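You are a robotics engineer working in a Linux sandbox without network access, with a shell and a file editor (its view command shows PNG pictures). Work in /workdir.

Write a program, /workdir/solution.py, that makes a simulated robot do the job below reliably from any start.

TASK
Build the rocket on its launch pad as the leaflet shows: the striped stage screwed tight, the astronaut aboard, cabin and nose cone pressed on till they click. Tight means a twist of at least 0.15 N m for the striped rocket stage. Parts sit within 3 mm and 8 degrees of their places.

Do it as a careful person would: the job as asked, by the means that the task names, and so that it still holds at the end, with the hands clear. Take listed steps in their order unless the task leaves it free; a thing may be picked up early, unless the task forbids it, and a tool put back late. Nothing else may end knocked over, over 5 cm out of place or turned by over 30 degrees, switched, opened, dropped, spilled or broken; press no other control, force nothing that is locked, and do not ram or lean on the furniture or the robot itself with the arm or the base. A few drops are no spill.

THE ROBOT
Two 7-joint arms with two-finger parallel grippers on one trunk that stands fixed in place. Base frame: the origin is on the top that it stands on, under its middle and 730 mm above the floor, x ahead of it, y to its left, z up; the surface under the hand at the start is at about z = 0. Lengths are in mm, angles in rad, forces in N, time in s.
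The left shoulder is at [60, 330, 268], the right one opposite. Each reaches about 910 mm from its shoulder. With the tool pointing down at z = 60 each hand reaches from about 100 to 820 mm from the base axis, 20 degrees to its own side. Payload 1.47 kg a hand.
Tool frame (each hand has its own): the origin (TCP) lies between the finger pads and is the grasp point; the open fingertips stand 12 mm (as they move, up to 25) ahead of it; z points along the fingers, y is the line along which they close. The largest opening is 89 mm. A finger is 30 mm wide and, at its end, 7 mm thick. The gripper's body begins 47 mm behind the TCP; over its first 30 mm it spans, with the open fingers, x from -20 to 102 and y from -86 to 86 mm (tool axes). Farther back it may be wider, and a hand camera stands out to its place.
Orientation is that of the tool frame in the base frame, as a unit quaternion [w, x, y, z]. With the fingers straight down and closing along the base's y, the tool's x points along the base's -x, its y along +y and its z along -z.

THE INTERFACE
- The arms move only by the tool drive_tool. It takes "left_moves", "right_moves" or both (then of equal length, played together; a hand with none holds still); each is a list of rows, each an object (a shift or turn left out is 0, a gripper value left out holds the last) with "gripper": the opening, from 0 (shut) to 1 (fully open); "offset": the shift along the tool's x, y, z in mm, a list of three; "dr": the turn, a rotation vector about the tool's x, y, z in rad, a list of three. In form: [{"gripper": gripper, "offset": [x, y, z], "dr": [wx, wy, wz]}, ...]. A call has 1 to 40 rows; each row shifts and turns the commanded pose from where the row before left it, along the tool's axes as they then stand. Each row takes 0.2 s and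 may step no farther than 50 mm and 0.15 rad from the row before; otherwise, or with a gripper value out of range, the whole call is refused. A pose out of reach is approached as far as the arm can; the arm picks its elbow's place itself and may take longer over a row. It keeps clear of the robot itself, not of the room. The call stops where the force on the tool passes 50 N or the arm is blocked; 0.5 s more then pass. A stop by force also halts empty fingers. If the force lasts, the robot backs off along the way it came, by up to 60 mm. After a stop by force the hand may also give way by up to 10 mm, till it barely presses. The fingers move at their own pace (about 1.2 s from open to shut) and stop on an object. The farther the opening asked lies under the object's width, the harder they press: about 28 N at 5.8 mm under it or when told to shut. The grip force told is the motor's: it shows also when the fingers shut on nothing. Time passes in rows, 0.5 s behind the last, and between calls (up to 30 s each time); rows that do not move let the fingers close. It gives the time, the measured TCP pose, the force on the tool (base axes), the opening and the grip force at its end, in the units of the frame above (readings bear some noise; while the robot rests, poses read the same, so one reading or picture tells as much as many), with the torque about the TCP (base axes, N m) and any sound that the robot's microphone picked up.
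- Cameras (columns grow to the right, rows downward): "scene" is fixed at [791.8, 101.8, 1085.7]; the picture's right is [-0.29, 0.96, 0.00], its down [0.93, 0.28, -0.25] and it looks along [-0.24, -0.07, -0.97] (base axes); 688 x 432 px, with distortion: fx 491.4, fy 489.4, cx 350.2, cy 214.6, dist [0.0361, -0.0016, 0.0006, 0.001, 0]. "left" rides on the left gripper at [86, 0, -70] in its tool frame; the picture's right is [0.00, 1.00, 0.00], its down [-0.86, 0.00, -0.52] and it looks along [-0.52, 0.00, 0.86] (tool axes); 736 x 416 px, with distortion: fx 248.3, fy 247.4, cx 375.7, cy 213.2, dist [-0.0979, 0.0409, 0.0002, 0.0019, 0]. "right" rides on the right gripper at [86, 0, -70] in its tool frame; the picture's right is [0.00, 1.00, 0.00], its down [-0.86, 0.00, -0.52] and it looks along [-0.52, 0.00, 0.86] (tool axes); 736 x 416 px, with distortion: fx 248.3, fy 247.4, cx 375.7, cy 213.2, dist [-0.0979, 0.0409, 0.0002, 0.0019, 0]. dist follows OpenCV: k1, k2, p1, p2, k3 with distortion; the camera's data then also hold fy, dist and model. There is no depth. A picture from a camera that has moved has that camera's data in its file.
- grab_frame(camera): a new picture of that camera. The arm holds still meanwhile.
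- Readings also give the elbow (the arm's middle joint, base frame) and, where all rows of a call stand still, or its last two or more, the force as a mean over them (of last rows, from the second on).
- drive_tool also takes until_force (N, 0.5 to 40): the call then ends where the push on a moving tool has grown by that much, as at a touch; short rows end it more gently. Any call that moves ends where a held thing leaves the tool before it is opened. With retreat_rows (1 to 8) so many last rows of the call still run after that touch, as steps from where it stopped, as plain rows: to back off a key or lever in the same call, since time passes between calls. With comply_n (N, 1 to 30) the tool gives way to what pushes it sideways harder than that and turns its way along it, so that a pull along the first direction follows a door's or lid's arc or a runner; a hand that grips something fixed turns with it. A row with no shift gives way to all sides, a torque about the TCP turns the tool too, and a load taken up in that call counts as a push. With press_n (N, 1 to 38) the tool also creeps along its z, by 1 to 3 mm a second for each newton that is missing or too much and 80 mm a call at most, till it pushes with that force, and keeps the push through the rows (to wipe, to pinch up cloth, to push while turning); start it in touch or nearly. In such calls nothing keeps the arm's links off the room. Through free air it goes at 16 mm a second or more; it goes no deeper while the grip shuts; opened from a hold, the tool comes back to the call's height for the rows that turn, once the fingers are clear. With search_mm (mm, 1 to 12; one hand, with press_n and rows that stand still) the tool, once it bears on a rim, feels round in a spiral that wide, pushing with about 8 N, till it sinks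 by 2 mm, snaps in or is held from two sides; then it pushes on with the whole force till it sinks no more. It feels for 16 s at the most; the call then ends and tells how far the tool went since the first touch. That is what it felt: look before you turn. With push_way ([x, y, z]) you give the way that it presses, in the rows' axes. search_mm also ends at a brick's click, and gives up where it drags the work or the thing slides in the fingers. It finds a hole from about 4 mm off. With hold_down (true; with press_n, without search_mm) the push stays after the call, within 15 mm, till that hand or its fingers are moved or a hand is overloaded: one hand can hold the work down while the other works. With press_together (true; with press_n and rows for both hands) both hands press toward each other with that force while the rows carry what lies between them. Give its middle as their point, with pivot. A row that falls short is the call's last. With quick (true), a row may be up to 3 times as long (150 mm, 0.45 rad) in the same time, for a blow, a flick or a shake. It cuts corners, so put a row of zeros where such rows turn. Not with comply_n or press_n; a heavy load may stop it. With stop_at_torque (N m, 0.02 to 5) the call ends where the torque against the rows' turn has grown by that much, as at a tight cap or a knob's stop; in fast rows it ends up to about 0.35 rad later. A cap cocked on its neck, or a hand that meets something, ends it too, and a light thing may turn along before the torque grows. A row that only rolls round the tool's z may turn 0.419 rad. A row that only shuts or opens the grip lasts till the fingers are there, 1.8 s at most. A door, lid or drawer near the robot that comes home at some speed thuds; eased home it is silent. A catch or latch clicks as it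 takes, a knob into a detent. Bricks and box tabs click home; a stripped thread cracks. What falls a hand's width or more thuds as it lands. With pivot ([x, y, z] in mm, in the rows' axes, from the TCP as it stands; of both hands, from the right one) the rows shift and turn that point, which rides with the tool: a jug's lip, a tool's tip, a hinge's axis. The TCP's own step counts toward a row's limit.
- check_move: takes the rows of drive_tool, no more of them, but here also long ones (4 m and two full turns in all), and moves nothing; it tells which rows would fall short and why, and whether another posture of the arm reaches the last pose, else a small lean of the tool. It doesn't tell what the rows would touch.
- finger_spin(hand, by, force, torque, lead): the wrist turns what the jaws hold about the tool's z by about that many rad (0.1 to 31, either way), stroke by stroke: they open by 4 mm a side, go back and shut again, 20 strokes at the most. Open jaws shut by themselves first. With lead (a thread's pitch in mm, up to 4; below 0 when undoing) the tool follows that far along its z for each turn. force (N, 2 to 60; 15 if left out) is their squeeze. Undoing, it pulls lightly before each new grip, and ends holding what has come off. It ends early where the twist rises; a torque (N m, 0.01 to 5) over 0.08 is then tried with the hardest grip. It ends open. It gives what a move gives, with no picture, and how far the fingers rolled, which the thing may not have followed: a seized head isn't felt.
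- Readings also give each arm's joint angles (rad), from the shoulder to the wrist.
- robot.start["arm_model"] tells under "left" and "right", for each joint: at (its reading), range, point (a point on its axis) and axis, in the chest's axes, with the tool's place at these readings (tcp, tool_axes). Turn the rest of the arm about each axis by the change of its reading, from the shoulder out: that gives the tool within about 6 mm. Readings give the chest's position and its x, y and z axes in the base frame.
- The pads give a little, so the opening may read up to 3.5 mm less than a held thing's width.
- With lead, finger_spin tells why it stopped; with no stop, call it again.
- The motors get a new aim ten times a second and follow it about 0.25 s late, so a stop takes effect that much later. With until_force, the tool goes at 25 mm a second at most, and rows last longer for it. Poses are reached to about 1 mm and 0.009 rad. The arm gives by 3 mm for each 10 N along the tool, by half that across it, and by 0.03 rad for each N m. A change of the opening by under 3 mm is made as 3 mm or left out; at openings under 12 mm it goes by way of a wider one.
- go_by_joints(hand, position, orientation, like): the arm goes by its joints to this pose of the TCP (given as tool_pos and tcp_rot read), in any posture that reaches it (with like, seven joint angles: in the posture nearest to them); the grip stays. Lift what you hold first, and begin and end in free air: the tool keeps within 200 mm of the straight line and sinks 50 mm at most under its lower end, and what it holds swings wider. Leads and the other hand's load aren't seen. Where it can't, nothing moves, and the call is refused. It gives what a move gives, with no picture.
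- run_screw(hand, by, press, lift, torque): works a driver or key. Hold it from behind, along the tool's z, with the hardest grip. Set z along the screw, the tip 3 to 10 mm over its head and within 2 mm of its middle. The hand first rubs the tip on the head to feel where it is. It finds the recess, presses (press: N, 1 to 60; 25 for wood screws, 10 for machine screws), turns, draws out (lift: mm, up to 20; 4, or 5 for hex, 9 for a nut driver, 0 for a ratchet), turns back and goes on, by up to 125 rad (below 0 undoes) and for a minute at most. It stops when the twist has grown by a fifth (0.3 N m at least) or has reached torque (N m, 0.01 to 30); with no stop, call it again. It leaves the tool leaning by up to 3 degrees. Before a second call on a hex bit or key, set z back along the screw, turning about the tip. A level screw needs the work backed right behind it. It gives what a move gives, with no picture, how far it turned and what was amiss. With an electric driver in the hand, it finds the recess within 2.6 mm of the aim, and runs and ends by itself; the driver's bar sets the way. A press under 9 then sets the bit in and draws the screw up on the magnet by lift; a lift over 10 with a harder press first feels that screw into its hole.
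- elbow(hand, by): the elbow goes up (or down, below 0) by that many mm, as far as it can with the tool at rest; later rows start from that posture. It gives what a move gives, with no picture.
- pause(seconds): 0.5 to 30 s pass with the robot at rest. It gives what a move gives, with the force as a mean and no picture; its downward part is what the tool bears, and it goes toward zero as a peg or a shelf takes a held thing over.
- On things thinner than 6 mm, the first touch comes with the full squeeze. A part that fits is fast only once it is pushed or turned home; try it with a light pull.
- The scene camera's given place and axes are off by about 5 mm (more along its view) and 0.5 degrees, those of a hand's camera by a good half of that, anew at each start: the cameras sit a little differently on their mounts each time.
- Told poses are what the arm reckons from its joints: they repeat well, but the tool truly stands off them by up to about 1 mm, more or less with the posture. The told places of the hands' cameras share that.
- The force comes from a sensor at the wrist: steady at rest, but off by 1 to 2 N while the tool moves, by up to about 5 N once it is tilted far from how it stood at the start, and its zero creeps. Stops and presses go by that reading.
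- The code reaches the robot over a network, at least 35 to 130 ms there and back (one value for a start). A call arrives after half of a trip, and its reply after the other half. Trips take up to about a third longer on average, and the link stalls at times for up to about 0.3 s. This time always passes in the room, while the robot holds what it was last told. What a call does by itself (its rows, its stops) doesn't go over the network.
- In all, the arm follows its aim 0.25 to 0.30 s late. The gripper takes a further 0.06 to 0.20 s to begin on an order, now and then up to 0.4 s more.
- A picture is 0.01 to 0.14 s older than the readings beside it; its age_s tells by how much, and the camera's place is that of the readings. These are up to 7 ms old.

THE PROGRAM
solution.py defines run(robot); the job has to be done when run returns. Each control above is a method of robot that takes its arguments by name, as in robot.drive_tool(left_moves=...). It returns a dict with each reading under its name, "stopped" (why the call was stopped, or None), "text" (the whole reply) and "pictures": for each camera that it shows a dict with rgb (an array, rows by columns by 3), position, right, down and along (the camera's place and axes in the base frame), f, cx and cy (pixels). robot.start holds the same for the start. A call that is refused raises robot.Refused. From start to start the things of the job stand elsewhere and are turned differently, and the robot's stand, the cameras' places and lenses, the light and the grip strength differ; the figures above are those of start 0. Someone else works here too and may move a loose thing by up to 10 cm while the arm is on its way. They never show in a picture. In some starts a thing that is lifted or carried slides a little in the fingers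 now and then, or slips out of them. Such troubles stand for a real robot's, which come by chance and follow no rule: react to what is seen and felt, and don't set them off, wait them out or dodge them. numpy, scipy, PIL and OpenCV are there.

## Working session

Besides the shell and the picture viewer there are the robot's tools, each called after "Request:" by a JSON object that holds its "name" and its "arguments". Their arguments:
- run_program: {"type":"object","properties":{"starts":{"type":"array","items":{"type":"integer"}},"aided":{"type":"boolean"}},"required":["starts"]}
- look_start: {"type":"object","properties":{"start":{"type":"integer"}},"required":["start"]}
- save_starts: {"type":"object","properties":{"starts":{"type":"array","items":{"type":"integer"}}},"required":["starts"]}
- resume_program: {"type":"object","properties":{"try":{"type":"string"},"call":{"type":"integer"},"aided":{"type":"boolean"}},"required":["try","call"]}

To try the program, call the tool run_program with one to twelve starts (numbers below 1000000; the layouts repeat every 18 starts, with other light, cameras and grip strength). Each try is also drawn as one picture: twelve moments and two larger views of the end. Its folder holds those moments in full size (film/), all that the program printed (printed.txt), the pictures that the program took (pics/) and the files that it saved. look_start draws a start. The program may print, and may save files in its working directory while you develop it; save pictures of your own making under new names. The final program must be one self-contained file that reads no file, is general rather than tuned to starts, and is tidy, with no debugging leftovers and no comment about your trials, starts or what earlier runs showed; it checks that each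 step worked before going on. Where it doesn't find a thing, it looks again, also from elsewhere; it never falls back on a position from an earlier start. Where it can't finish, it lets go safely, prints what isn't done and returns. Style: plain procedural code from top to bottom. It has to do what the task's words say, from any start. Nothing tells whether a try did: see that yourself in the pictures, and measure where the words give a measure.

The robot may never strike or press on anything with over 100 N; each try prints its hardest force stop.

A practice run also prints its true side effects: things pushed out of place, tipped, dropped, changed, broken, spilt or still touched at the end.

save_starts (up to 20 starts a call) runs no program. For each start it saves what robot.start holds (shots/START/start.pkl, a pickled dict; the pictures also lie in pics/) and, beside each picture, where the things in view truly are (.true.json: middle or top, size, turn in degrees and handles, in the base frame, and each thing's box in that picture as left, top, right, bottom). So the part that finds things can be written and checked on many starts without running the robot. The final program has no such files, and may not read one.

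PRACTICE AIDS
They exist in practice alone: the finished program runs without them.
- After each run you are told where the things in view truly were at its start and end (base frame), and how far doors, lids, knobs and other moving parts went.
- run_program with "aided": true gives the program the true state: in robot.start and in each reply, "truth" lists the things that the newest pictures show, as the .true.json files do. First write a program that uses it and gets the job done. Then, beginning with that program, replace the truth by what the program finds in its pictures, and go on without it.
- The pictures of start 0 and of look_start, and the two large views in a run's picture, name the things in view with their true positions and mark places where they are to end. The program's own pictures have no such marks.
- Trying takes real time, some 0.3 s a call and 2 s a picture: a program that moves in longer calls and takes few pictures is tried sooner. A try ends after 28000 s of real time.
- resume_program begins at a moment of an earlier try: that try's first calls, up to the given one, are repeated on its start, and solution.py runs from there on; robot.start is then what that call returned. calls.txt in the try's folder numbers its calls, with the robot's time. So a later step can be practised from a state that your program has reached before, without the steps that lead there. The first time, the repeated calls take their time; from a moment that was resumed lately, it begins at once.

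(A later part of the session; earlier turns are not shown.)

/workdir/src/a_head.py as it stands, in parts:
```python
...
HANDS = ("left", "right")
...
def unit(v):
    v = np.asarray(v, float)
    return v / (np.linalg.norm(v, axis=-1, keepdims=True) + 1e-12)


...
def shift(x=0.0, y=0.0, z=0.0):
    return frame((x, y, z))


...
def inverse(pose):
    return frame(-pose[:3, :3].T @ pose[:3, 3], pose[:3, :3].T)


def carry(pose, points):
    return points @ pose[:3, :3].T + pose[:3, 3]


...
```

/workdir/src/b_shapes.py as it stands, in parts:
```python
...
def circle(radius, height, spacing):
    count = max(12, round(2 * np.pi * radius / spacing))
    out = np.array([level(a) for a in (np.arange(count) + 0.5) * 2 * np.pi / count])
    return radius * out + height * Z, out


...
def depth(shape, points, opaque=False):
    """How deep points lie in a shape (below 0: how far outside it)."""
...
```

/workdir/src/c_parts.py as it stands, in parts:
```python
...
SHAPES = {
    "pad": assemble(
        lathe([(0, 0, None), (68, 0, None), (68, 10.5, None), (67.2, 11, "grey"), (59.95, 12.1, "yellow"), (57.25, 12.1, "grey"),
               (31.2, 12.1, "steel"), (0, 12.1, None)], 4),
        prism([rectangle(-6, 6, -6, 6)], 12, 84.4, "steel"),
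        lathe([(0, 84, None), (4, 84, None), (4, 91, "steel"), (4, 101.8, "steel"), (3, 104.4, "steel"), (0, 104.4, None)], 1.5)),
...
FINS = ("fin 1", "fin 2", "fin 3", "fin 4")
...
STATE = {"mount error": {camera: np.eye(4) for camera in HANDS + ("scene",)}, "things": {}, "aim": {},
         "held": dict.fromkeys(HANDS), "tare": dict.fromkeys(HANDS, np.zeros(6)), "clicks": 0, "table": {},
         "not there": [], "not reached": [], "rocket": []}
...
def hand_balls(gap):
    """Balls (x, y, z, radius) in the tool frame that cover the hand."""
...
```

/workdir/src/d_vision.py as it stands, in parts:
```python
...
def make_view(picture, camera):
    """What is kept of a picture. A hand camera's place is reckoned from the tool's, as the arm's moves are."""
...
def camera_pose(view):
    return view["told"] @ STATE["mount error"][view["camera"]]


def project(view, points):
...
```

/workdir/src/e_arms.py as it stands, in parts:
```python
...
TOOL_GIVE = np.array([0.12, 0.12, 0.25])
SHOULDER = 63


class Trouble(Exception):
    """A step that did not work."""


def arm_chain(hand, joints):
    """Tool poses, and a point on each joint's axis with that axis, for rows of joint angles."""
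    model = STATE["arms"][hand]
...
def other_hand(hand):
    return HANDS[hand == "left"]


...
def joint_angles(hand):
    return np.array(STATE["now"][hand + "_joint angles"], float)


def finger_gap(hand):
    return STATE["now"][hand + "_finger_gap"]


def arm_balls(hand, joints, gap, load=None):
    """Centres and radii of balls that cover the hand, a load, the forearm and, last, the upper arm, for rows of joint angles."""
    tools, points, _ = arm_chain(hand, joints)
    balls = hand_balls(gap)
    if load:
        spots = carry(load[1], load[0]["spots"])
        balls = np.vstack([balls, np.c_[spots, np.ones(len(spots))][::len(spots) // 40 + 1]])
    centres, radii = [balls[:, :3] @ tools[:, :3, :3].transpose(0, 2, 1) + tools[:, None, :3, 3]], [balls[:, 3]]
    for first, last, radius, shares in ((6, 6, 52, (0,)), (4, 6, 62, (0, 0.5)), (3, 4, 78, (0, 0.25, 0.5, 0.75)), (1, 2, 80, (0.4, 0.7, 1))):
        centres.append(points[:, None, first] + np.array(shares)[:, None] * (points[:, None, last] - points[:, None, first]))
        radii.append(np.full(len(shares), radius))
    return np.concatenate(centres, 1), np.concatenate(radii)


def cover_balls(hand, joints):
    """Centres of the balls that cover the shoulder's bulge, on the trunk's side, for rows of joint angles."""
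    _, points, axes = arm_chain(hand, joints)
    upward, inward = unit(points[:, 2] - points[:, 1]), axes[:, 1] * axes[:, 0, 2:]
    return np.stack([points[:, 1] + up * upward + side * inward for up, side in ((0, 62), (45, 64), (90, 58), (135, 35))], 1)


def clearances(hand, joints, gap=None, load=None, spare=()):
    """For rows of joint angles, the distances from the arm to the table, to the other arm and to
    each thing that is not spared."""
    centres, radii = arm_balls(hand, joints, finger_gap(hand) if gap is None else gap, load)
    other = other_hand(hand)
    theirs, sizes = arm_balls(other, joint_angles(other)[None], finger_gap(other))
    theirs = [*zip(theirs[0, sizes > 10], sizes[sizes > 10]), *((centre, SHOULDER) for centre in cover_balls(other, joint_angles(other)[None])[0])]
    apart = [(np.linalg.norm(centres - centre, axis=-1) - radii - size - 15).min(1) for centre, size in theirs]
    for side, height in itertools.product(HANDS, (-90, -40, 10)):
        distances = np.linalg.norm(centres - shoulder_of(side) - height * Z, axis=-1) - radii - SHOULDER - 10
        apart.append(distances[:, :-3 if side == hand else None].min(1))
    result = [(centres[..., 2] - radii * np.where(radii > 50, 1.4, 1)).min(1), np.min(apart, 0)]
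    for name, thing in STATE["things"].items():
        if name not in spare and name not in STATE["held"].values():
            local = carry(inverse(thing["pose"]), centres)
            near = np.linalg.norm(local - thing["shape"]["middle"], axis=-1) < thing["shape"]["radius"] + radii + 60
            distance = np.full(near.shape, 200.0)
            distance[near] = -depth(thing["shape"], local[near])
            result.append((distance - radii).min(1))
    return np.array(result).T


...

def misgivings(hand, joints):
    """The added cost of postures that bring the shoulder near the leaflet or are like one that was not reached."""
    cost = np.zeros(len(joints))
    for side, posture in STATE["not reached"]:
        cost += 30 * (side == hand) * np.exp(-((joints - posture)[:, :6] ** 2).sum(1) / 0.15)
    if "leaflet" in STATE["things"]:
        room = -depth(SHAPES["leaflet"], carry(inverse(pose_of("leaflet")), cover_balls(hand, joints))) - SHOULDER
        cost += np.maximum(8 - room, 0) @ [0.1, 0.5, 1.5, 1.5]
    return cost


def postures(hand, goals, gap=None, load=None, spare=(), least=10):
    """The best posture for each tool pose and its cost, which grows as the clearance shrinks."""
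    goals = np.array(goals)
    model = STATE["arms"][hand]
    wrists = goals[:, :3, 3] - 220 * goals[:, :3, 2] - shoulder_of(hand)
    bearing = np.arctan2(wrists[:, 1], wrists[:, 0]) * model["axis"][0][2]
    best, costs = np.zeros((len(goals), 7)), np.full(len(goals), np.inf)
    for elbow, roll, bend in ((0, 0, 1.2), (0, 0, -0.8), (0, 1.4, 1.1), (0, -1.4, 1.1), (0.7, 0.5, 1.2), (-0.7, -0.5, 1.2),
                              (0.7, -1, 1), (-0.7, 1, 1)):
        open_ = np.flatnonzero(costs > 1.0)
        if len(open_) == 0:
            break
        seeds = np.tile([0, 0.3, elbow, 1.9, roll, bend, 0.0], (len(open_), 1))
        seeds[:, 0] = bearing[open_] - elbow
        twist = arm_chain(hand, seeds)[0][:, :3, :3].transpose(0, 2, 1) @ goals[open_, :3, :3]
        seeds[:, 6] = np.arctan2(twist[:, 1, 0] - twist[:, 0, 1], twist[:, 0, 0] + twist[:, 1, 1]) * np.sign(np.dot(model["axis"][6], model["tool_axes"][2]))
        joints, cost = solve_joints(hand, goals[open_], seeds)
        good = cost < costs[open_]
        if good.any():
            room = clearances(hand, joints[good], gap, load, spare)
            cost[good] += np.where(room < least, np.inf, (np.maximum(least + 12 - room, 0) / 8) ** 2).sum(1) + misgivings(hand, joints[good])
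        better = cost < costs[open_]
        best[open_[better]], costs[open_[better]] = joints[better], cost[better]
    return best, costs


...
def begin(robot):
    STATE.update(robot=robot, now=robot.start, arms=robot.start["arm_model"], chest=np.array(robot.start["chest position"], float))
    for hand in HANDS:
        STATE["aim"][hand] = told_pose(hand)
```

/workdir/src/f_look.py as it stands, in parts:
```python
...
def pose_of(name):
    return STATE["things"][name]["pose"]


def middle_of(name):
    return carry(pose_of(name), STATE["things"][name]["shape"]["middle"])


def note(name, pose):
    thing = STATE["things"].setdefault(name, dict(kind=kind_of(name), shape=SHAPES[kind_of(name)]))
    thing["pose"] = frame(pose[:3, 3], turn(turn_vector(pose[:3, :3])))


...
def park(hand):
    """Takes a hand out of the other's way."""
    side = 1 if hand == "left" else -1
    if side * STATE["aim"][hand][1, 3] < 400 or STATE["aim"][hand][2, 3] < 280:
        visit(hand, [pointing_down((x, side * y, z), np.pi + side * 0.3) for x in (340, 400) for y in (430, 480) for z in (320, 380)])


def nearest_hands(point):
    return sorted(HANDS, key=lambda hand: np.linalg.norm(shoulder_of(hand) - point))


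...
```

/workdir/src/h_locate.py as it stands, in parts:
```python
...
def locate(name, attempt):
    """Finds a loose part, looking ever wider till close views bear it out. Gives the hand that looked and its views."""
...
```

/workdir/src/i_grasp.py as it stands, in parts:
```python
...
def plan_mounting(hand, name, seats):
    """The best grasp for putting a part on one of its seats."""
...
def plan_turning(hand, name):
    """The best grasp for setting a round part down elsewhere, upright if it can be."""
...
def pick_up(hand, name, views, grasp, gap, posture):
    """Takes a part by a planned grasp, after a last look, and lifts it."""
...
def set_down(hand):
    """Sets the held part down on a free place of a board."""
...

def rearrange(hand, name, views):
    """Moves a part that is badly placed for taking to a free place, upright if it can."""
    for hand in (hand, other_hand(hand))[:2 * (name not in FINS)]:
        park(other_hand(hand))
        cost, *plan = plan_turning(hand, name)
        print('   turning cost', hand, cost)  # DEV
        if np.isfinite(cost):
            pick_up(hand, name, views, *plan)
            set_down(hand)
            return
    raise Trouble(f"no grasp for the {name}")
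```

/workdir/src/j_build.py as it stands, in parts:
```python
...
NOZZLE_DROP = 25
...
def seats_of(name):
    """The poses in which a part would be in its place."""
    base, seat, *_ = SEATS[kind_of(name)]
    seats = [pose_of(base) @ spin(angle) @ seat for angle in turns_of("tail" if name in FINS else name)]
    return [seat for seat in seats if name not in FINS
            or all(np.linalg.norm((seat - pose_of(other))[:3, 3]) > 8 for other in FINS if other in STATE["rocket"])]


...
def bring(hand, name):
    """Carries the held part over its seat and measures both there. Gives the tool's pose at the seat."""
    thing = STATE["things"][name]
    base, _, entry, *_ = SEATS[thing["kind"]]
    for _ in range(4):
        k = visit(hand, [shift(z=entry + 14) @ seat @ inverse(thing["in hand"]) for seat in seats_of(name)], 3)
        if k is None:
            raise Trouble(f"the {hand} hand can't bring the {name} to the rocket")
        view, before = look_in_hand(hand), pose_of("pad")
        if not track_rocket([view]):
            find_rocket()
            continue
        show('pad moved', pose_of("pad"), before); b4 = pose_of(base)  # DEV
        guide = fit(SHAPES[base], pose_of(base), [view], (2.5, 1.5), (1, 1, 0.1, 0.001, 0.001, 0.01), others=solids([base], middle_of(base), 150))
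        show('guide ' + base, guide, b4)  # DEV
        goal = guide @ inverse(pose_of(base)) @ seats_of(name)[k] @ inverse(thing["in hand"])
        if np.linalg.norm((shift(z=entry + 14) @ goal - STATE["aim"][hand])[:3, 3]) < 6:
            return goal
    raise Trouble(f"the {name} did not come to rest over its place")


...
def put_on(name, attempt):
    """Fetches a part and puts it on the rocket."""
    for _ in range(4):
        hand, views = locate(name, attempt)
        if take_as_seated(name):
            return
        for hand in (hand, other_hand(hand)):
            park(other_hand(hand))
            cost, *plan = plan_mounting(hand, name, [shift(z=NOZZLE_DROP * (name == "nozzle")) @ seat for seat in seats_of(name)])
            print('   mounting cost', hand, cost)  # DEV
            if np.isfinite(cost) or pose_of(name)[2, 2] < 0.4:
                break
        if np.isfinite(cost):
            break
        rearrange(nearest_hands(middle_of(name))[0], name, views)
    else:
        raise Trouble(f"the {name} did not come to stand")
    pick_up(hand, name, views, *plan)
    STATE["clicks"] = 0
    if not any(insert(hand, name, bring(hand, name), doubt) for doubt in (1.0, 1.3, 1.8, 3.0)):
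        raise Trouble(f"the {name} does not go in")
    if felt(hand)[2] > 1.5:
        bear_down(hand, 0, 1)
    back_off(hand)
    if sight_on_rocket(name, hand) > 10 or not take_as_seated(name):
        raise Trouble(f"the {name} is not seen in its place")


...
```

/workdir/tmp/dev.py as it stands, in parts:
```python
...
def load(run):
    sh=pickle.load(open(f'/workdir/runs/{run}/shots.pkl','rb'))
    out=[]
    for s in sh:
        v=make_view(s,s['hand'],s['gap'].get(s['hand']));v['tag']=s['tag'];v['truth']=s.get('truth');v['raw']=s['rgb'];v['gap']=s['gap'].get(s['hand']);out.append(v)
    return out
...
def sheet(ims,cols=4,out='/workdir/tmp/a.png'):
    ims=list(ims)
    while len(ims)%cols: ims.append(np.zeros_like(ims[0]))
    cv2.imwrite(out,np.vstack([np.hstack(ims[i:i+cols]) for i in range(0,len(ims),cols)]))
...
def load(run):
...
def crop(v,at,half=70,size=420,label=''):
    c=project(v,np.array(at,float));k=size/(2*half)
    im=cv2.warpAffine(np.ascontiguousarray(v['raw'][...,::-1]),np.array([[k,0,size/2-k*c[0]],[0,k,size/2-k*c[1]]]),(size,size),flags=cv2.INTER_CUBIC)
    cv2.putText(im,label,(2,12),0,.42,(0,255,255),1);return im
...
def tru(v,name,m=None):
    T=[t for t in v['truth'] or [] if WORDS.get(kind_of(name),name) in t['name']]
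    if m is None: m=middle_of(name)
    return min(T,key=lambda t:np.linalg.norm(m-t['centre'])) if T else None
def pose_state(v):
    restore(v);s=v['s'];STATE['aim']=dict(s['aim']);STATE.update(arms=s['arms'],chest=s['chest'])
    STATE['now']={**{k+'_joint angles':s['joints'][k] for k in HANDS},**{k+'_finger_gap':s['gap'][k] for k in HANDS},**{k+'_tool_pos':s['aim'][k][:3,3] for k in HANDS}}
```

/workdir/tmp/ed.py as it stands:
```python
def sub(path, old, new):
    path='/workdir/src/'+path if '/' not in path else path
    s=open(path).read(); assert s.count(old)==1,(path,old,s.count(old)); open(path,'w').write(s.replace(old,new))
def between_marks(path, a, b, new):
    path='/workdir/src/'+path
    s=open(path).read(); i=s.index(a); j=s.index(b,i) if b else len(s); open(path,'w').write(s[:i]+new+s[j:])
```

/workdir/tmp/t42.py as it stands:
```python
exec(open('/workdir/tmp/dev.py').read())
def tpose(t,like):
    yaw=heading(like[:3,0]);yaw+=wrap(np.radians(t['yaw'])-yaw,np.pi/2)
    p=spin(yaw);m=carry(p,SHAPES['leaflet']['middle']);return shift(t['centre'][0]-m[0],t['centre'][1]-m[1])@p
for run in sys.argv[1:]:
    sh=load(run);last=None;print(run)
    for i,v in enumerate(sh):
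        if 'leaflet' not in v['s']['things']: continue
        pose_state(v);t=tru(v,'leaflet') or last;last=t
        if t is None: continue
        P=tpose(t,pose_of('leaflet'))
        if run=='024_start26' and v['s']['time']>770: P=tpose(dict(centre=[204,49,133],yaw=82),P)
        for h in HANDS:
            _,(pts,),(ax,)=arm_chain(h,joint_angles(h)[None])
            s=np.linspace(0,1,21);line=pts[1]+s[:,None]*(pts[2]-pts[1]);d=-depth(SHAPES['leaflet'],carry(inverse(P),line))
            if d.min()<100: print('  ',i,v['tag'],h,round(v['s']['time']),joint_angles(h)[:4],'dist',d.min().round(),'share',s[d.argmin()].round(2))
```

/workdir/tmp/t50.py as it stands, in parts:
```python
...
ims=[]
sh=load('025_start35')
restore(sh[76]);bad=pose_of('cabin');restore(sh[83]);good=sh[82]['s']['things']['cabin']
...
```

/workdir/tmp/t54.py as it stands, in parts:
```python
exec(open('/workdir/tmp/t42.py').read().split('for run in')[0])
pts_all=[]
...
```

```bash
cd /workdir && cat > tmp/t55.py <<'EOF'
exec(open('/workdir/tmp/t42.py').read().split('for run in')[0])
def rep(run,lo,hi,h):
    sh=load(run)
    for i,v in enumerate(sh):
        if lo<v['s']['time']<hi:
            pose_state(v);t=tru(v,'leaflet');q=joint_angles(h)[None]
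            (C,),R=arm_balls(h,q,finger_gap(h));out=[]
            for P in [pose_of('leaflet')]+([tpose(t,pose_of('leaflet'))] if t else []):
                d=-depth(SHAPES['leaflet'],carry(inverse(P),C))-R;out.append((round(d.min()),int(d.argmin()-len(d)),(-depth(SHAPES['leaflet'],carry(inverse(P),cover_balls(h,q)))-SHOULDER)[0].round()))
            print(run,i,v['tag'],round(v['s']['time']),v['tool'][:3,3].round(),q[0],*out,t and (t['centre'],t['yaw']))
rep('025_start35',571,810,'left')
rep('025_start33',628,670,'left')
rep('025_start34',385,410,'left')
EOF
python tmp/t55.py
```

```text
025_start35 74 locate:cabin 581 [508. 460. 140.] [-0.06  0.02 -0.16  2.34 -0.31  0.65  1.12] (78, -3, array([18., 25., 50., 91.])) None
025_start35 75 locate:cabin 584 [538. 445. 136.] [-0.18  0.21 -0.04  2.06 -0.03  0.92 -0.74] (70, -3, array([12., 13., 37., 79.])) None
025_start35 76 pick_up:cabin 592 [502. 501.  80.] [-1.11  0.46  0.65  2.01  0.09  0.97  0.98] (93, -3, array([  4.,  24.,  59., 106.])) None
025_start35 77 locate:cabin 599 [500. 474. 146.] [-0.39 -0.01  0.13  2.35 -0.32  0.66  1.13] (79, -3, array([ 3., 11., 42., 88.])) None
025_start35 78 locate:cabin 602 [531. 460. 140.] [-0.32  0.19  0.07  2.06 -0.07  0.93 -0.72] (72, -3, array([ 5.,  9., 36., 81.])) None
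025_start35 79 pick_up:cabin 610 [503. 500.  78.] [ 0.07  0.48 -0.64  1.95  0.65  1.17  0.52] (48, -3, array([26., 13., 24., 58.])) None
025_start35 80 locate:cabin 619 [499. 474. 143.] [-0.27 -0.    0.02  2.35 -0.33  0.65  1.14] (79, -3, array([ 7., 16., 45., 89.])) None
025_start35 81 locate:cabin 623 [530. 460. 138.] [-0.26  0.19  0.    2.07 -0.05  0.92 -0.73] (72, -3, array([ 8., 11., 37., 81.])) None
025_start35 82 pick_up:cabin 630 [503. 498.  84.] [-1.09  0.42  0.62  2.04  0.14  0.94  1.01] (92, -3, array([  3.,  22.,  56., 103.])) None
025_start35 83 look_in_hand:cabin 636 [503. 481.  78.] [-1.06  0.4   0.62  2.09  0.17  0.9   1.01] (90, -3, array([  2.,  20.,  54., 102.])) None
025_start35 84 look_in_hand:cabin 642 [485.  42. 199.] [ 0.55  0.18  0.05  1.91 -0.    1.06  0.13] (64, -3, array([54., 53., 65., 88.])) (68, -3, array([63., 62., 73., 94.])) ([190.0, 27.0, 133.0], 82.0)
025_start35 85 put_on:cabin 650 [484.  42. 226.] [ 0.54  0.15  0.05  1.86 -0.    1.14  0.14] (66, -3, array([54., 54., 66., 91.])) (71, -3, array([63., 63., 74., 97.])) ([190.0, 27.0, 133.0], 82.0)
025_start35 86 come_over:cabin 656 [484.  42. 227.] [ 0.53  0.14  0.07  1.87 -0.01  1.13 -0.03] (67, -3, array([53., 54., 67., 91.])) (72, -3, array([62., 63., 74., 97.])) ([190.0, 27.0, 133.0], 82.0)
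025_start35 87 locate:astronaut 685 [669. 346. 146.] [ 0.07  0.44 -0.04  1.75 -0.25  0.81  1.04] (51, -3, array([25., 15., 27., 62.])) None
025_start35 88 locate:astronaut 688 [669. 350. 146.] [-0.12  0.44  0.04  1.75  0.25  0.81 -1.04] (57, -3, array([15.,  7., 25., 65.])) None
025_start35 89 pick_up:astronaut 698 [670. 348. 105.] [ 0.44  0.69 -0.61  1.56  0.43  1.03 -0.02] (20, -3, array([48., 26., 19., 35.])) None
025_start35 90 look_in_hand:astronaut 704 [670. 348.  93.] [ 0.43  0.7  -0.59  1.57  0.43  1.   -0.02] (19, -3, array([47., 25., 17., 34.])) None
025_start35 91 look_in_hand:astronaut 709 [483.  42. 253.] [ 0.63  0.09 -0.03  1.87 -0.    1.14 -0.02] (71, -3, array([59., 62., 75., 98.])) (76, -3, array([ 68.,  70.,  83., 104.])) ([190.0, 27.0, 133.0], 82.0)
025_start35 92 put_on:astronaut 719 [482.  44. 260.] [ 0.62  0.08 -0.02  1.86 -0.    1.16 -0.05] (72, -3, array([59., 61., 75., 99.])) (77, -3, array([ 67.,  70.,  83., 105.])) ([190.0, 27.0, 133.0], 82.0)
025_start35 93 locate:nose 726 [428. 199. 136.] [ 0.33 -0.1  -0.    2.44  0.04  0.85  0.72] (87, -3, array([ 41.,  52.,  75., 109.])) (92, -3, array([ 50.,  61.,  83., 115.])) ([190.0, 27.0, 133.0], 82.0)
025_start35 94 locate:nose 731 [390. 152. 136.] [ 0.56 -0.17 -0.04  2.5  -0.07  0.82 -1.21] (78, -59, array([ 55.,  68.,  90., 119.])) (76, -59, array([ 64.,  77.,  98., 126.])) ([190.0, 27.0, 133.0], 82.0)
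025_start35 95 pick_up:nose 753 [379. 183.  74.] [ 0.57 -0.19 -0.03  2.88 -2.12  0.47  2.59] (6, -14, array([ 56.,  69.,  92., 122.])) (12, -14, array([ 48.,  62.,  86., 117.])) ([181.0, 31.0, 133.0], 84.0)
025_start35 96 look_in_hand:nose 759 [411. 185.  77.] [ 0.53 -0.11 -0.07  2.78 -2.18  0.42  2.58] (30, -4, array([ 53.,  64.,  85., 114.])) (36, -4, array([ 45.,  56.,  78., 109.])) ([180.0, 31.0, 133.0], 84.0)
025_start35 97 look_in_hand:nose 766 [404. 395.  65.] [-1.18  0.28  0.63  2.38  0.57  1.04  0.61] (90, -3, array([  7.,  23.,  56., 102.])) None
025_start35 98 locate:nose 777 [423. 416. 163.] [-0.25 -0.21  0.    2.46  0.04  0.93  0.72] (87, -3, array([ 9., 23., 55., 99.])) None
025_start35 99 locate:nose 780 [431. 367. 163.] [-0.03 -0.21 -0.05  2.46 -0.05  0.94 -0.71] (90, -3, array([ 20.,  35.,  65., 106.])) None
025_start35 100 pick_up:nose 787 [400. 395.  86.] [-0.15 -0.15 -0.04  2.67 -0.01  0.63 -0.05] (86, -3, array([14., 26., 56., 99.])) None
025_start35 101 look_in_hand:nose 794 [400. 395.  76.] [-0.14 -0.12 -0.04  2.68 -0.01  0.59 -0.05] (85, -3, array([14., 26., 55., 98.])) None
025_start35 102 look_in_hand:nose 799 [485.  42. 241.] [ 0.61  0.13 -0.02  1.85  0.    1.16 -0.18] (68, -3, array([58., 59., 71., 94.])) (77, -3, array([ 64.,  64.,  77., 101.])) ([185.0, 12.0, 133.0], 83.0)
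025_start35 103 put_on:nose 809 [484.  42. 248.] [ 0.6   0.12 -0.01  1.83  0.    1.18 -0.18] (68, -3, array([58., 59., 71., 95.])) (78, -3, array([ 63.,  64.,  77., 101.])) ([185.0, 12.0, 133.0], 83.0)
025_start33 79 locate:cabin 636 [608. 508. 142.] [ 0.35  0.42 -0.67  1.92  0.09  0.72  0.83] (38, -3, array([21., 12., 25., 57.])) None
025_start33 80 locate:cabin 639 [606. 511. 141.] [ 0.24  0.43 -0.69  1.89  0.64  0.85 -1.3 ] (40, -3, array([14.,  6., 21., 57.])) None
025_start33 81 pick_up:cabin 650 [605. 547.  85.] [-0.93  0.81  0.58  1.44 -0.04  1.2   1.1 ] (85, -3, array([-15.,  10.,  48.,  97.])) None
025_start33 82 look_in_hand:cabin 656 [605. 528.  78.] [-0.92  0.78  0.59  1.51 -0.05  1.14  1.14] (84, -3, array([-15.,   9.,  47.,  96.])) None
025_start33 83 look_in_hand:cabin 662 [436.  56. 197.] [0.48 0.02 0.14 2.11 0.   1.01 0.2 ] (65, -3, array([29., 36., 57., 90.])) (80, -3, array([ 72.,  77.,  91., 112.])) ([207.0, 55.0, 133.0], 82.0)
025_start34 60 locate:ring 388 [629.   2. 126.] [ 0.58  0.62 -0.01  1.52 -0.25  0.85  1.03] (44, -3, array([41., 22., 24., 51.])) (43, -3, array([42., 23., 24., 51.])) ([180.0, -2.0, 133.0], 93.0)
025_start34 61 locate:ring 392 [631.   4. 127.] [ 0.45  0.62  0.03  1.52  0.24  0.85 -1.03] (50, -3, array([34., 17., 24., 54.])) (48, -3, array([34., 17., 23., 53.])) ([180.0, -2.0, 133.0], 93.0)
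025_start34 62 pick_up:ring 399 [632.   2.  71.] [ 0.1   0.94  0.67  1.27 -0.58  1.12  0.07] (58, -3, array([18.,  6., 15., 55.])) (55, -3, array([18.,  4., 13., 52.])) ([180.0, -2.0, 133.0], 93.0)
025_start34 63 look_in_hand:ring 406 [631.   2.  60.] [ 0.11  0.95  0.64  1.28 -0.58  1.1   0.07] (57, -3, array([18.,  6., 14., 54.])) (55, -3, array([19.,  5., 13., 52.])) ([180.0, -3.0, 133.0], 93.0)
```

```bash
cd /workdir && cat > tmp/t56.py <<'EOF'
exec(open('/workdir/tmp/dev.py').read())
def over(v,h,size=400):
    pose_state(v);q=joint_angles(h)[None];_,(pts,),(ax,)=arm_chain(h,q);c=(pts[4]+pts[6])/2
    d=np.linalg.norm(c-v['told'][:3,3]);half=v['focal'][0]*220/d
    im=crop(v,c,half,size,f"{v['camera']} {h} {q[0,3:6]}");k=size/(2*half);c0=project(v,c)
    (C,),R=arm_balls(h,q,89);B=[(a,r,(0,255,0)) for a,r in zip(C[-NB:-3],R[-NB:-3])]+[(a,r,(255,0,0)) for a,r in zip(C[:-NB],R[:-NB]) if r>40]
    for a,r,col in B:
        w=unit(a-camera_pose(v)[:3,3]);u=unit(np.cross(w,Z));t=np.linspace(0,2*np.pi,40)[:,None]
        P=(project(v,a+r*(np.cos(t)*u+np.sin(t)*np.cross(w,u)))-c0)*k+size/2
        cv2.polylines(im,[P.astype(np.int32)],True,col,1,cv2.LINE_AA)
    P=((project(v,pts[5]+np.array([[0],[50],[100]])*ax[5]*ax[0,2])-c0)*k+size/2).astype(int)
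    for p in P: cv2.circle(im,tuple(p.tolist()),3,(0,0,255),-1)
    cv2.line(im,tuple(P[0].tolist()),tuple(P[2].tolist()),(0,0,255),1)
    return im
NB=10
ims=[]
for run in sys.argv[1:]:
    sh=load(run);cand=[]
    for v in sh:
        pose_state(v)
        for h in HANDS:
            if h==v['camera']: continue
            c=arm_chain(h,joint_angles(h)[None])[1][0,5];p=project(v,c);l=carry(inverse(camera_pose(v)),c)
            if l[2]>100 and 30<p[0]<660 and 25<p[1]<330 and abs(l[0]/l[2])<1.3: cand.append((v,h))
    print(run,len(cand))
    ims+=[over(v,h) for v,h in cand[::max(1,len(cand)//3)][:3]];del sh,cand
sheet(ims[:12],4)
EOF
python tmp/t56.py 025_start31 025_start33 025_start35 025_start30 025_start37 025_start65 025_start34
```

```text
025_start31 0
025_start33 0
025_start35 1
025_start30 0
025_start37 0
025_start65 0
025_start34 0
```

View /workdir/tmp/a.png

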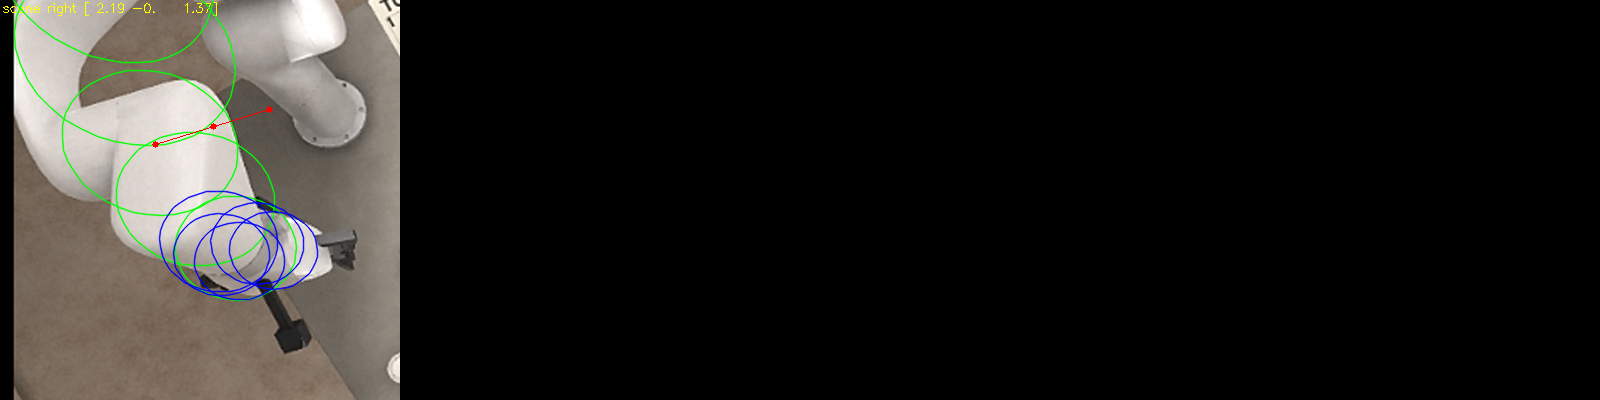

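```bash
cd /workdir && ls shots | head -30 | tr '\n' ' '; python - <<'EOF'
exec(open('tmp/ed.py').read())
between_marks('e_arms.py','def arm_balls','def clearances','''def link_balls(points, axes, table):
    """Centres and radii of the balls of a table, for rows of joint places. The left arm mirrors the right."""
    joint, along, across = table[:, [0, 1, 3]].T.astype(int)
    return points[:, joint] + (table[:, 2:3] * axes[:, along] + table[:, 4:5] * axes[:, across]) * axes[:, :1, 2:], table[:, 5]


def arm_balls(hand, joints, gap, load=None):
    """Centres and radii of balls that cover the hand, a load, the forearm and, last, the upper arm, for rows of joint angles."""
    tools, points, axes = arm_chain(hand, joints)
    balls = hand_balls(gap)
    if load:
        spots = carry(load[1], load[0]["spots"])
        balls = np.vstack([balls, np.c_[spots, np.ones(len(spots))][::len(spots) // 40 + 1]])
    centres, radii = link_balls(points, axes, ARM_BALLS)
    return np.hstack([balls[:, :3] @ tools[:, :3, :3].transpose(0, 2, 1) + tools[:, None, :3, 3], centres]), np.r_[balls[:, 3], radii]


def shoulder_balls(hand, joints):
    return link_balls(*arm_chain(hand, joints)[1:], SHOULDER_BALLS)[0]


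''')
sub('e_arms.py','SHOULDER = 63\n','''SHOULDER = 63

# Balls that cover the links: the joint that each rides on, two shifts (along which joint's axis, how far) and the radius.
ARM_BALLS = np.array([(6, 6, 0, 5, 0, 52), (6, 6, -45, 5, 0, 50), (6, 6, -88, 5, 0, 50), (5, 4, 0, 5, 0, 62), (5, 4, 0, 5, -62, 50),
                      (5, 4, -70, 5, -66, 50), (5, 4, -140, 5, -45, 50), (5, 4, -90, 5, 0, 62), (5, 4, -175, 5, 0, 70),
                      (5, 4, -260, 5, 0, 78), (3, 3, -45, 4, 15, 70), (3, 3, 45, 4, 15, 70),
                      (1, 2, 117, 1, 0, 80), (1, 2, 205, 1, 0, 80), (1, 2, 293, 1, 0, 80)])
SHOULDER_BALLS = np.array([(1, 2, up, 1, inward, SHOULDER) for up, inward in ((0, 62), (45, 64), (90, 58), (135, 35))])
''')
s=open('src/e_arms.py').read().replace('cover_balls','shoulder_balls');open('src/e_arms.py','w').write(s)
EOF
cat > tmp/t57.py <<'EOF'
exec(open('/workdir/tmp/dev.py').read())
class R: pass
ims=[]
for f in sorted(glob.glob('/workdir/shots/*/start.pkl'))[:18]:
    r=R();r.start=pickle.load(open(f,'rb'));begin(r);pic=r.start['pictures']['scene'];v=make_view(pic,'scene');v['raw']=pic['rgb']
    for h in HANDS:
        q=joint_angles(h)[None];_,(pts,),(ax,)=arm_chain(h,q);c=pts[5]*.7+.3*pts[3];p=project(v,c)
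        if not(30<p[0]<660 and 20<p[1]<400): continue
        half=v['focal'][0]*270/np.linalg.norm(c-v['told'][:3,3]);size=400;im=crop(v,c,half,size,h);k=size/(2*half)
        (C,),Rr=arm_balls(h,q,89)
        for a,rr,col in [(a,b,(0,200,0)) for a,b in zip(C[-15:],Rr[-15:])]+[(a,63,(0,0,255)) for a in shoulder_balls(h,q)[0]]:
            w=unit(a-camera_pose(v)[:3,3]);u=unit(np.cross(w,Z));t=np.linspace(0,2*np.pi,40)[:,None]
            P=(project(v,a+rr*(np.cos(t)*u+np.sin(t)*np.cross(w,u)))-p)*k+size/2
            cv2.polylines(im,[P.astype(np.int32)],True,col,1,cv2.LINE_AA)
        ims.append((p[1],im))
print(len(ims));sheet([im for _,im in sorted(ims,key=lambda e:-e[0])[:8]],4)
EOF
python tmp/t57.py
```

```text
0 1 10 11 12 13 14 15 16 17 2 3 4 5 6 7 8 9 6
```

View /workdir/tmp/a.png

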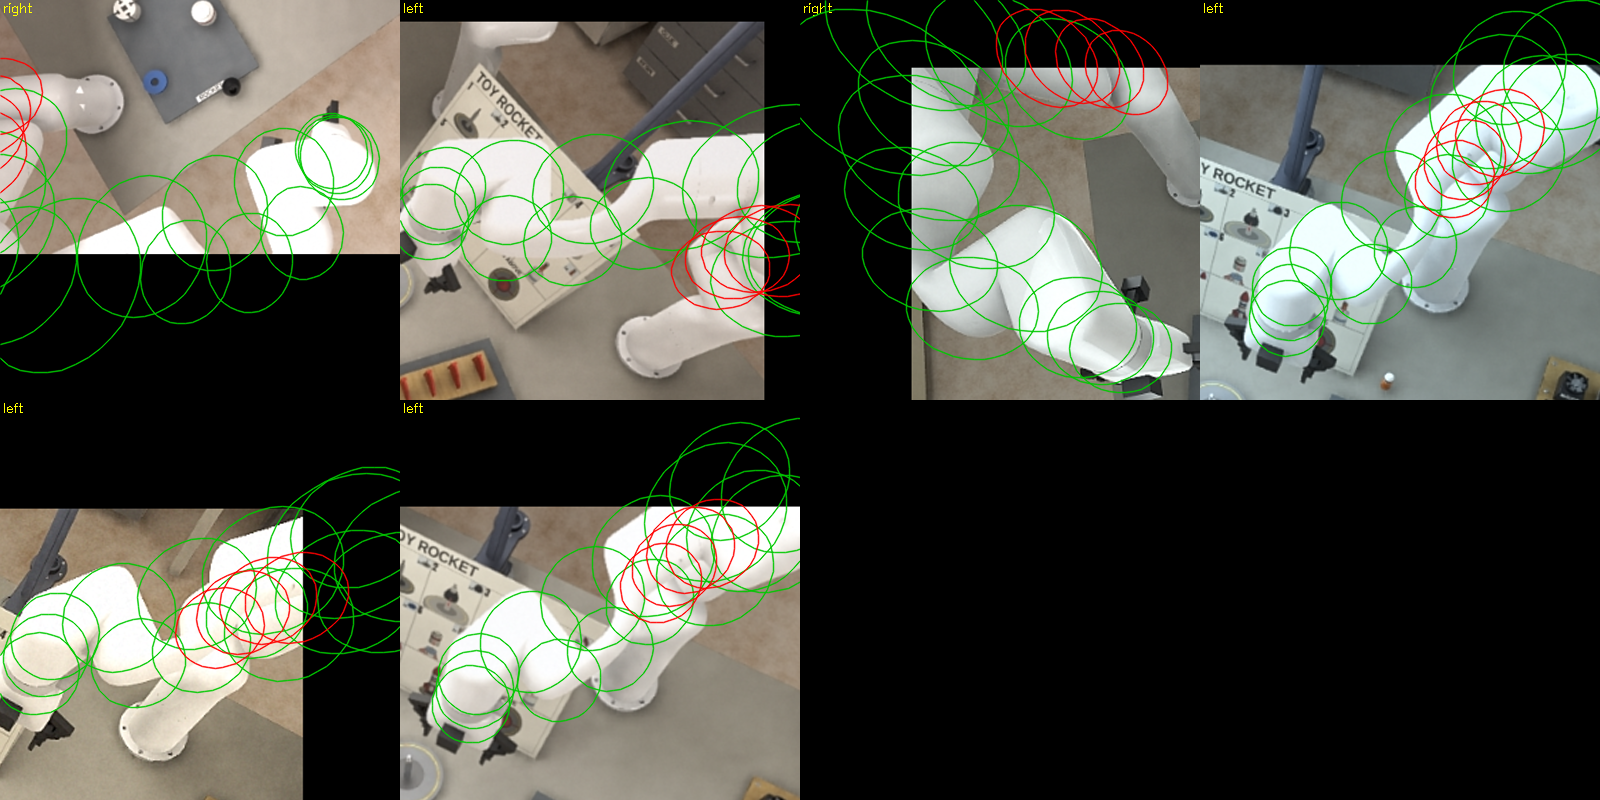

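```bash
cd /workdir && python - <<'EOF'
exec(open('tmp/ed.py').read())
sub('e_arms.py','''(6, 6, -88, 5, 0, 50), (5, 4, 0, 5, 0, 62), (5, 4, 0, 5, -62, 50),
                      (5, 4, -70, 5, -66, 50), (5, 4, -140, 5, -45, 50), (5, 4, -90, 5, 0, 62), (5, 4, -175, 5, 0, 70),
                      (5, 4, -260, 5, 0, 78), (3, 3, -45, 4, 15, 70), (3, 3, 45, 4, 15, 70),
''','''(6, 6, -88, 5, 0, 50), (5, 6, 35, 5, 0, 50), (5, 4, 0, 5, 0, 62),
                      (5, 4, 0, 5, -62, 50), (5, 4, -70, 5, -66, 50), (5, 4, -140, 5, -45, 50), (5, 4, -90, 5, 0, 62),
                      (5, 4, -175, 5, 0, 70), (5, 4, -260, 5, 0, 78), (3, 3, -45, 4, 15, 70), (3, 3, 45, 4, 15, 70),
''')
between_marks('e_arms.py','def misgivings','def postures','''def misgivings(hand, joints):
    """The added cost of postures that are like one that was not reached, or that bring the shoulder's
    bulge near the leaflet, there or on the way. Till the leaflet is found, the bulge is kept from the front."""
    cost = np.zeros(len(joints))
    for side, posture in STATE["not reached"]:
        cost += 30 * (side == hand) * np.exp(-((joints - posture)[:, :6] ** 2).sum(1) / 0.15)
    if "leaflet" not in STATE["things"]:
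        return cost + 10 * np.maximum(0.1 - joints[:, 0], 0)
    for share, weight in ((0.2, 0.4), (0.4, 0.4), (0.6, 0.4), (0.8, 0.4), (1, 1)):
        centres = shoulder_balls(hand, share * joints + (1 - share) * joint_angles(hand))
        room = -depth(SHAPES["leaflet"], carry(inverse(pose_of("leaflet")), centres)).max(1) - SHOULDER
        cost += weight * (np.maximum(10 - room, 0) / 4) ** 2
    return cost


''')
sub('e_arms.py','''(0.7, 0.5, 1.2), (-0.7, -0.5, 1.2),
                              (0.7, -1, 1), (-0.7, 1, 1)):''','''(0.7, 0.5, 1.2), (-0.7, -0.5, 1.2),
                              (0.7, -1, 1), (-0.7, 1, 1), (-1.2, 0.6, 1.2), (1.2, -0.6, 1.2)):''')
between_marks('i_grasp.py','def rearrange',None,'''def choose_hand(hand, planner, easy):
    """Plans a grasp with a hand and, unless that is easy, with the other one too. Gives the better hand, its cost and its plan."""
    costs = []
    for hand in (hand, other_hand(hand), hand):
        park(other_hand(hand))
        cost, *plan = planner(hand)
        print('   planned', hand, cost)  # DEV
        if cost < easy or costs and cost <= costs[-1]:
            break
        costs.append(cost)
    return hand, cost, plan


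def rearrange(hand, name, views):
    """Moves a part that is badly placed for taking to a free place, upright if it can."""
    hand, cost, plan = choose_hand(hand, lambda hand: plan_turning(hand, name), 20)
    if not np.isfinite(cost):
        raise Trouble(f"no grasp for the {name}")
    pick_up(hand, name, views, *plan)
    set_down(hand)
''')
between_marks('j_build.py','        for hand in (hand, other_hand(hand)):\n            park','    else:\n        raise Trouble(f"the {name} did not come to stand")','''        if pose_of(name)[2, 2] > 0.4:
            seats = [shift(z=NOZZLE_DROP * (name == "nozzle")) @ seat for seat in seats_of(name)]
            hand, cost, plan = choose_hand(hand, lambda hand: plan_mounting(hand, name, seats), 7)
            if np.isfinite(cost):
                break
        rearrange(nearest_hands(middle_of(name))[0], name, views)
''')
sub('j_build.py','''    for _ in range(4):
        hand, views = locate(name, attempt)''','''    for _ in range(5):
        hand, views = locate(name, attempt)''')
EOF
grep -h "mounting cost" runs/025*/log.txt | awk '{printf "%.1f ", $4}' | tr ' ' '\n' | sort -n | tail -32 | tr '\n' ' '
cat > tmp/t58.py <<'EOF'
# replans every logged grasp; shows cost, posture and the worst shoulder room
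exec(open('/workdir/tmp/dev.py').read())
for run in sys.argv[1:]:
    sh=load(run);print(run);t0=time.time()
    for i,v in enumerate(sh):
        if v['tag'].startswith('pick_up') and not v['tag'].endswith(('pad','2','3')):
            name=v['tag'].split(':')[1];P=v['s']['things'][name];pose_state(sh[i-1]);note(name,P);h=v['camera']
            if sh[i-1]['camera']!=h: continue
            r=plan_mounting(h,name,[shift(z=NOZZLE_DROP * (name == "nozzle")) @ s for s in seats_of(name)]) if P[2,2]>.4 else (np.inf,);w='mount'
            if not np.isfinite(r[0]) and name not in FINS: r=plan_turning(h,name);w='turn'
            s=''
            if len(r)>1:
                way=np.linspace(joint_angles(h),r[3],12);s=f"{r[3][:3]} room {(-depth(SHAPES['leaflet'],carry(inverse(pose_of('leaflet')),shoulder_balls(h,way)))-SHOULDER).min():.0f}"
            print('  ',name,h,w,round(r[0],1),s,'| was',v['s']['joints'][h][:3])
    print(round(time.time()-t0))
EOF
echo; export OMP_NUM_THREADS=1; (for r in 025_start33 025_start35 025_start32; do python tmp/t58.py $r; done > tmp/o1.txt 2>&1 &  for r in 025_start31 025_start34 025_start65 024_start26; do python tmp/t58.py $r; done > tmp/o2.txt 2>&1; wait; cat tmp/o1.txt tmp/o2.txt)
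```

```text
3.3 3.3 3.3 3.4 3.4 3.5 3.7 3.7 3.8 3.8 3.8 3.9 3.9 3.9 4.0 4.0 4.0 4.1 4.2 4.2 4.2 4.2 4.5 4.5 4.5 4.9 5.2 5.5 5.5 5.7 6.5 6.9 
025_start33
   nozzle right mount 4.5 [ 0.08 -0.32  0.  ] room 51 | was [ 0.08 -0.32 -0.  ]
   tail right mount 0.2 [ 0.28 -0.05  0.  ] room 63 | was [ 0.28 -0.05  0.  ]
   fin 1 left mount 3.8 [ 0.64  0.31 -0.7 ] room 33 | was [ 0.56  0.29 -0.62]
   fin 4 left mount 5.5 [ 0.62 -0.28 -0.7 ] room 7 | was [ 0.63 -0.28 -0.71]
   ring right mount 3.8 [-0.3   0.14  0.  ] room 47 | was [-0.2   0.14 -0.1 ]
   stage right turn 7.8 [0.66 1.23 0.  ] room 4 | was [0.66 1.23 0.02]
   stage right mount 0.0 [0.17 0.32 0.  ] room 51 | was [0.17 0.32 0.  ]
   cabin left mount 75.3 [-1.25  1.16  1.2 ] room -21 | was [-0.93  0.81  0.58]
   astronaut left mount 8.9 [0.35 0.61 0.  ] room 4 | was [0.35 0.61 0.01]
   nose left turn 12.0 [ 0.7   0.51 -0.7 ] room 11 | was [ 0.63  0.48 -0.63]
   nose left mount 3.2 [ 0.36 -0.09 -0.7 ] room 22 | was [ 0.3  -0.09 -0.64]
32
025_start35
   nozzle right mount 3.2 [0.6  0.18 0.  ] room 56 | was [0.5  0.18 0.09]
   tail right mount 0.7 [ 0.16 -0.18  0.  ] room 38 | was [ 0.13 -0.18  0.03]
   fin 1 left mount 3.1 [0.08 0.22 0.  ] room 24 | was [0.04 0.22 0.04]
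   fin 4 left mount 4.0 [ 0.11 -0.23  0.  ] room 28 | was [ 0.12 -0.23 -0.01]
   ring right mount 3.1 [0.06 0.55 0.  ] room 35 | was [ 0.06  0.55 -0.  ]
   stage right mount 0.0 [-0.28  0.2   0.  ] room 36 | was [-0.34  0.2   0.06]
   cabin left mount 1.1 [ 0.12  0.48 -0.7 ] room 12 | was [-1.11  0.46  0.65]
   cabin left mount 1.6 [ 0.12  0.5  -0.7 ] room 5 | was [ 0.07  0.48 -0.64]
   cabin left mount 1.0 [ 0.13  0.45 -0.7 ] room 8 | was [-1.09  0.42  0.62]
   astronaut left mount 2.2 [ 0.5   0.72 -0.7 ] room 7 | was [ 0.44  0.69 -0.61]
   nose left turn 20.7 [ 0.34 -0.18  0.  ] room 42 | was [ 0.57 -0.19 -0.03]
   nose left mount 2.5 [-0.19 -0.15  0.  ] room 12 | was [-0.15 -0.15 -0.04]
33
025_start32
   nozzle right mount 4.5 [-0.03  0.04  0.  ] room 276 | was [ 0.12  0.05 -0.15]
   tail right turn 27.6 [0.42 0.6  0.  ] room 269 | was [ 0.42  0.61 -0.  ]
   tail right turn 7.5 [1.2 0.3 0. ] room 289 | was [1.16 0.3  0.05]
   tail right turn 27.6 [-0.41  0.61  0.  ] room 274 | was [-0.38  0.61 -0.03]
   tail right turn 7.5 [1.2 0.3 0. ] room 289 | was [1.13 0.3  0.08]
   tail right mount 1.4 [ 0.52 -0.37  0.  ] room 289 | was [ 0.55 -0.38 -0.03]
   fin 1 left mount 14.0 [0.28 0.6  0.  ] room 2 | was [0.27 0.6  0.01]
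   fin 4 left mount 4.8 [0.13 0.2  0.  ] room 8 | was [0.09 0.2  0.04]
   stage right mount 1.0 [ 0.86 -0.34  0.  ] room 304 | was [ 0.86 -0.34 -0.  ]
   cabin left turn 14.0 [0.46 0.59 0.  ] room 2 | was [ 0.47  0.58 -0.01]
   cabin right mount 1.2 [ 0.5  -0.32  0.  ] room 288 | was [ 0.52 -0.31 -0.02]
   astronaut left turn 99.4 [-0.33  0.88  0.7 ] room -15 | was [-0.29  0.85  0.64]
   astronaut right mount 2.2 [ 0.76 -0.4   0.  ] room 299 | was [ 0.78 -0.4  -0.03]
   nose left turn 99.8 [-1.19  1.25  1.2 ] room -13 | was [-0.76  0.75  0.67]
   nose right mount 3.7 [ 0.78 -0.35  0.  ] room 300 | was [ 0.81 -0.35 -0.04]
81
025_start31
   nozzle right mount 5.0 [ 0.62 -0.1  -0.7 ] room 3 | was [-0.02 -0.08 -0.05]
   tail right mount 15.3 [ 0.52  0.05 -1.2 ] room -19 | was [-0.58  0.01 -0.1 ]
   fin 1 left mount 2.8 [0.29 0.26 0.  ] room 61 | was [0.23 0.26 0.07]
   fin 4 left mount 4.2 [ 0.32 -0.2   0.  ] room 65 | was [ 0.35 -0.2  -0.03]
   ring right mount 14.7 [ 0.44  0.55 -0.7 ] room -9 | was [-0.19  0.43  0.  ]
   stage right mount 69.5 [0.03 0.87 0.  ] room -13 | was [0.03 0.86 0.01]
   cabin left mount 1.5 [0.12 1.09 0.  ] room 45 | was [ 0.13  1.09 -0.03]
   astronaut left mount 1.1 [0.51 0.37 0.  ] room 63 | was [0.52 0.36 0.  ]
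   nose left turn 10.7 [-1.05  0.61  0.  ] room 54 | was [-1.02  0.61 -0.02]
   nose left mount 2.1 [ 0.05 -0.13  0.  ] room 56 | was [ 0.02 -0.13  0.03]
27
025_start34
   nozzle right mount 3.4 [0.33 0.33 0.  ] room 25 | was [0.33 0.33 0.01]
   tail right mount 0.1 [-0.01 -0.02  0.  ] room 16 | was [ 0.01 -0.02 -0.02]
   fin 1 left mount 3.2 [0.08 0.24 0.  ] room 17 | was [0.04 0.24 0.04]
   fin 4 left mount 4.2 [ 0.08 -0.23  0.  ] room 17 | was [ 0.1  -0.23 -0.02]
   ring left mount 5.1 [0.52 0.82 0.  ] room 10 | was [0.1  0.94 0.67]
   stage right mount 0.0 [ 0.39 -0.03  0.  ] room 32 | was [ 0.34 -0.03  0.05]
   cabin left mount 0.2 [ 0.5  -0.04  0.  ] room 36 | was [ 0.41 -0.04  0.09]
   astronaut left mount 1.1 [0.38 0.46 0.  ] room 20 | was [0.38 0.46 0.01]
   nose left turn 11.8 [-0.23  0.79  0.  ] room 11 | was [-0.18  0.79 -0.05]
   nose left mount 2.3 [-0.2 -0.1  0. ] room 11 | was [-0.14 -0.1  -0.06]
29
025_start65
   nozzle right turn 22.8 [ 0.58  0.59 -0.7 ] room -8 | was [-0.14  0.8   0.02]
   nozzle right mount 4.5 [-0.01 -0.17  0.  ] room 6 | was [-0.04 -0.17  0.03]
   tail right mount 0.0 [0.05 0.12 0.  ] room 14 | was [-0.01  0.12  0.06]
   fin 1 left mount 2.9 [0.25 0.3  0.  ] room 52 | was [0.21 0.3  0.04]
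   fin 4 left mount 5.5 [ 0.34 -0.13  0.  ] room 61 | was [ 0.35 -0.13 -0.01]
   ring right mount 5.2 [ 0.4   0.33 -0.7 ] room -2 | was [-0.28  0.25 -0.  ]
   stage right mount 0.6 [ 0.4  -0.19  0.  ] room 29 | was [ 0.38 -0.19  0.02]
   cabin left mount 0.2 [-0.04 -0.07  0.  ] room 47 | was [-0.07 -0.07  0.03]
   astronaut left turn 5.3 [ 0.18 -0.07  0.  ] room 54 | was [ 0.17 -0.07  0.01]
   astronaut left mount 1.4 [ 0.06 -0.2   0.  ] room 50 | was [ 0.09 -0.2  -0.03]
   nose left turn 8.7 [0.14 0.51 0.  ] room 45 | was [0.1  0.51 0.04]
   nose left mount 2.4 [ 0.08 -0.13  0.  ] room 50 | was [ 0.08 -0.13  0.  ]
28
024_start26
   nozzle right mount 4.8 [0.5  0.22 0.  ] room 60 | was [ 0.52  0.22 -0.02]
   tail right mount 0.4 [-0.35 -0.11  0.  ] room 45 | was [-0.31 -0.11 -0.03]
   fin 1 left mount 4.3 [0.17 0.2  0.  ] room 22 | was [0.14 0.21 0.03]
   fin 4 left mount 4.9 [ 0.21 -0.26  0.  ] room 26 | was [ 0.23 -0.26 -0.02]
   stage right mount 0.2 [0.41 0.77 0.  ] room 40 | was [0.4  0.77 0.02]
   cabin left mount 2.1 [0.2  0.39 0.  ] room 16 | was [0.2 0.4 0. ]
   astronaut left mount 1.1 [0.3  0.53 0.  ] room 15 | was [0.29 0.53 0.01]
   nose left turn 26.7 [ 0.64  0.6  -0.7 ] room 10 | was [ 0.06  1.01 -0.01]
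   nose left mount 2.5 [ 0.64  0.38 -0.7 ] room 11 | was [-0.03  0.29  0.  ]
25
```

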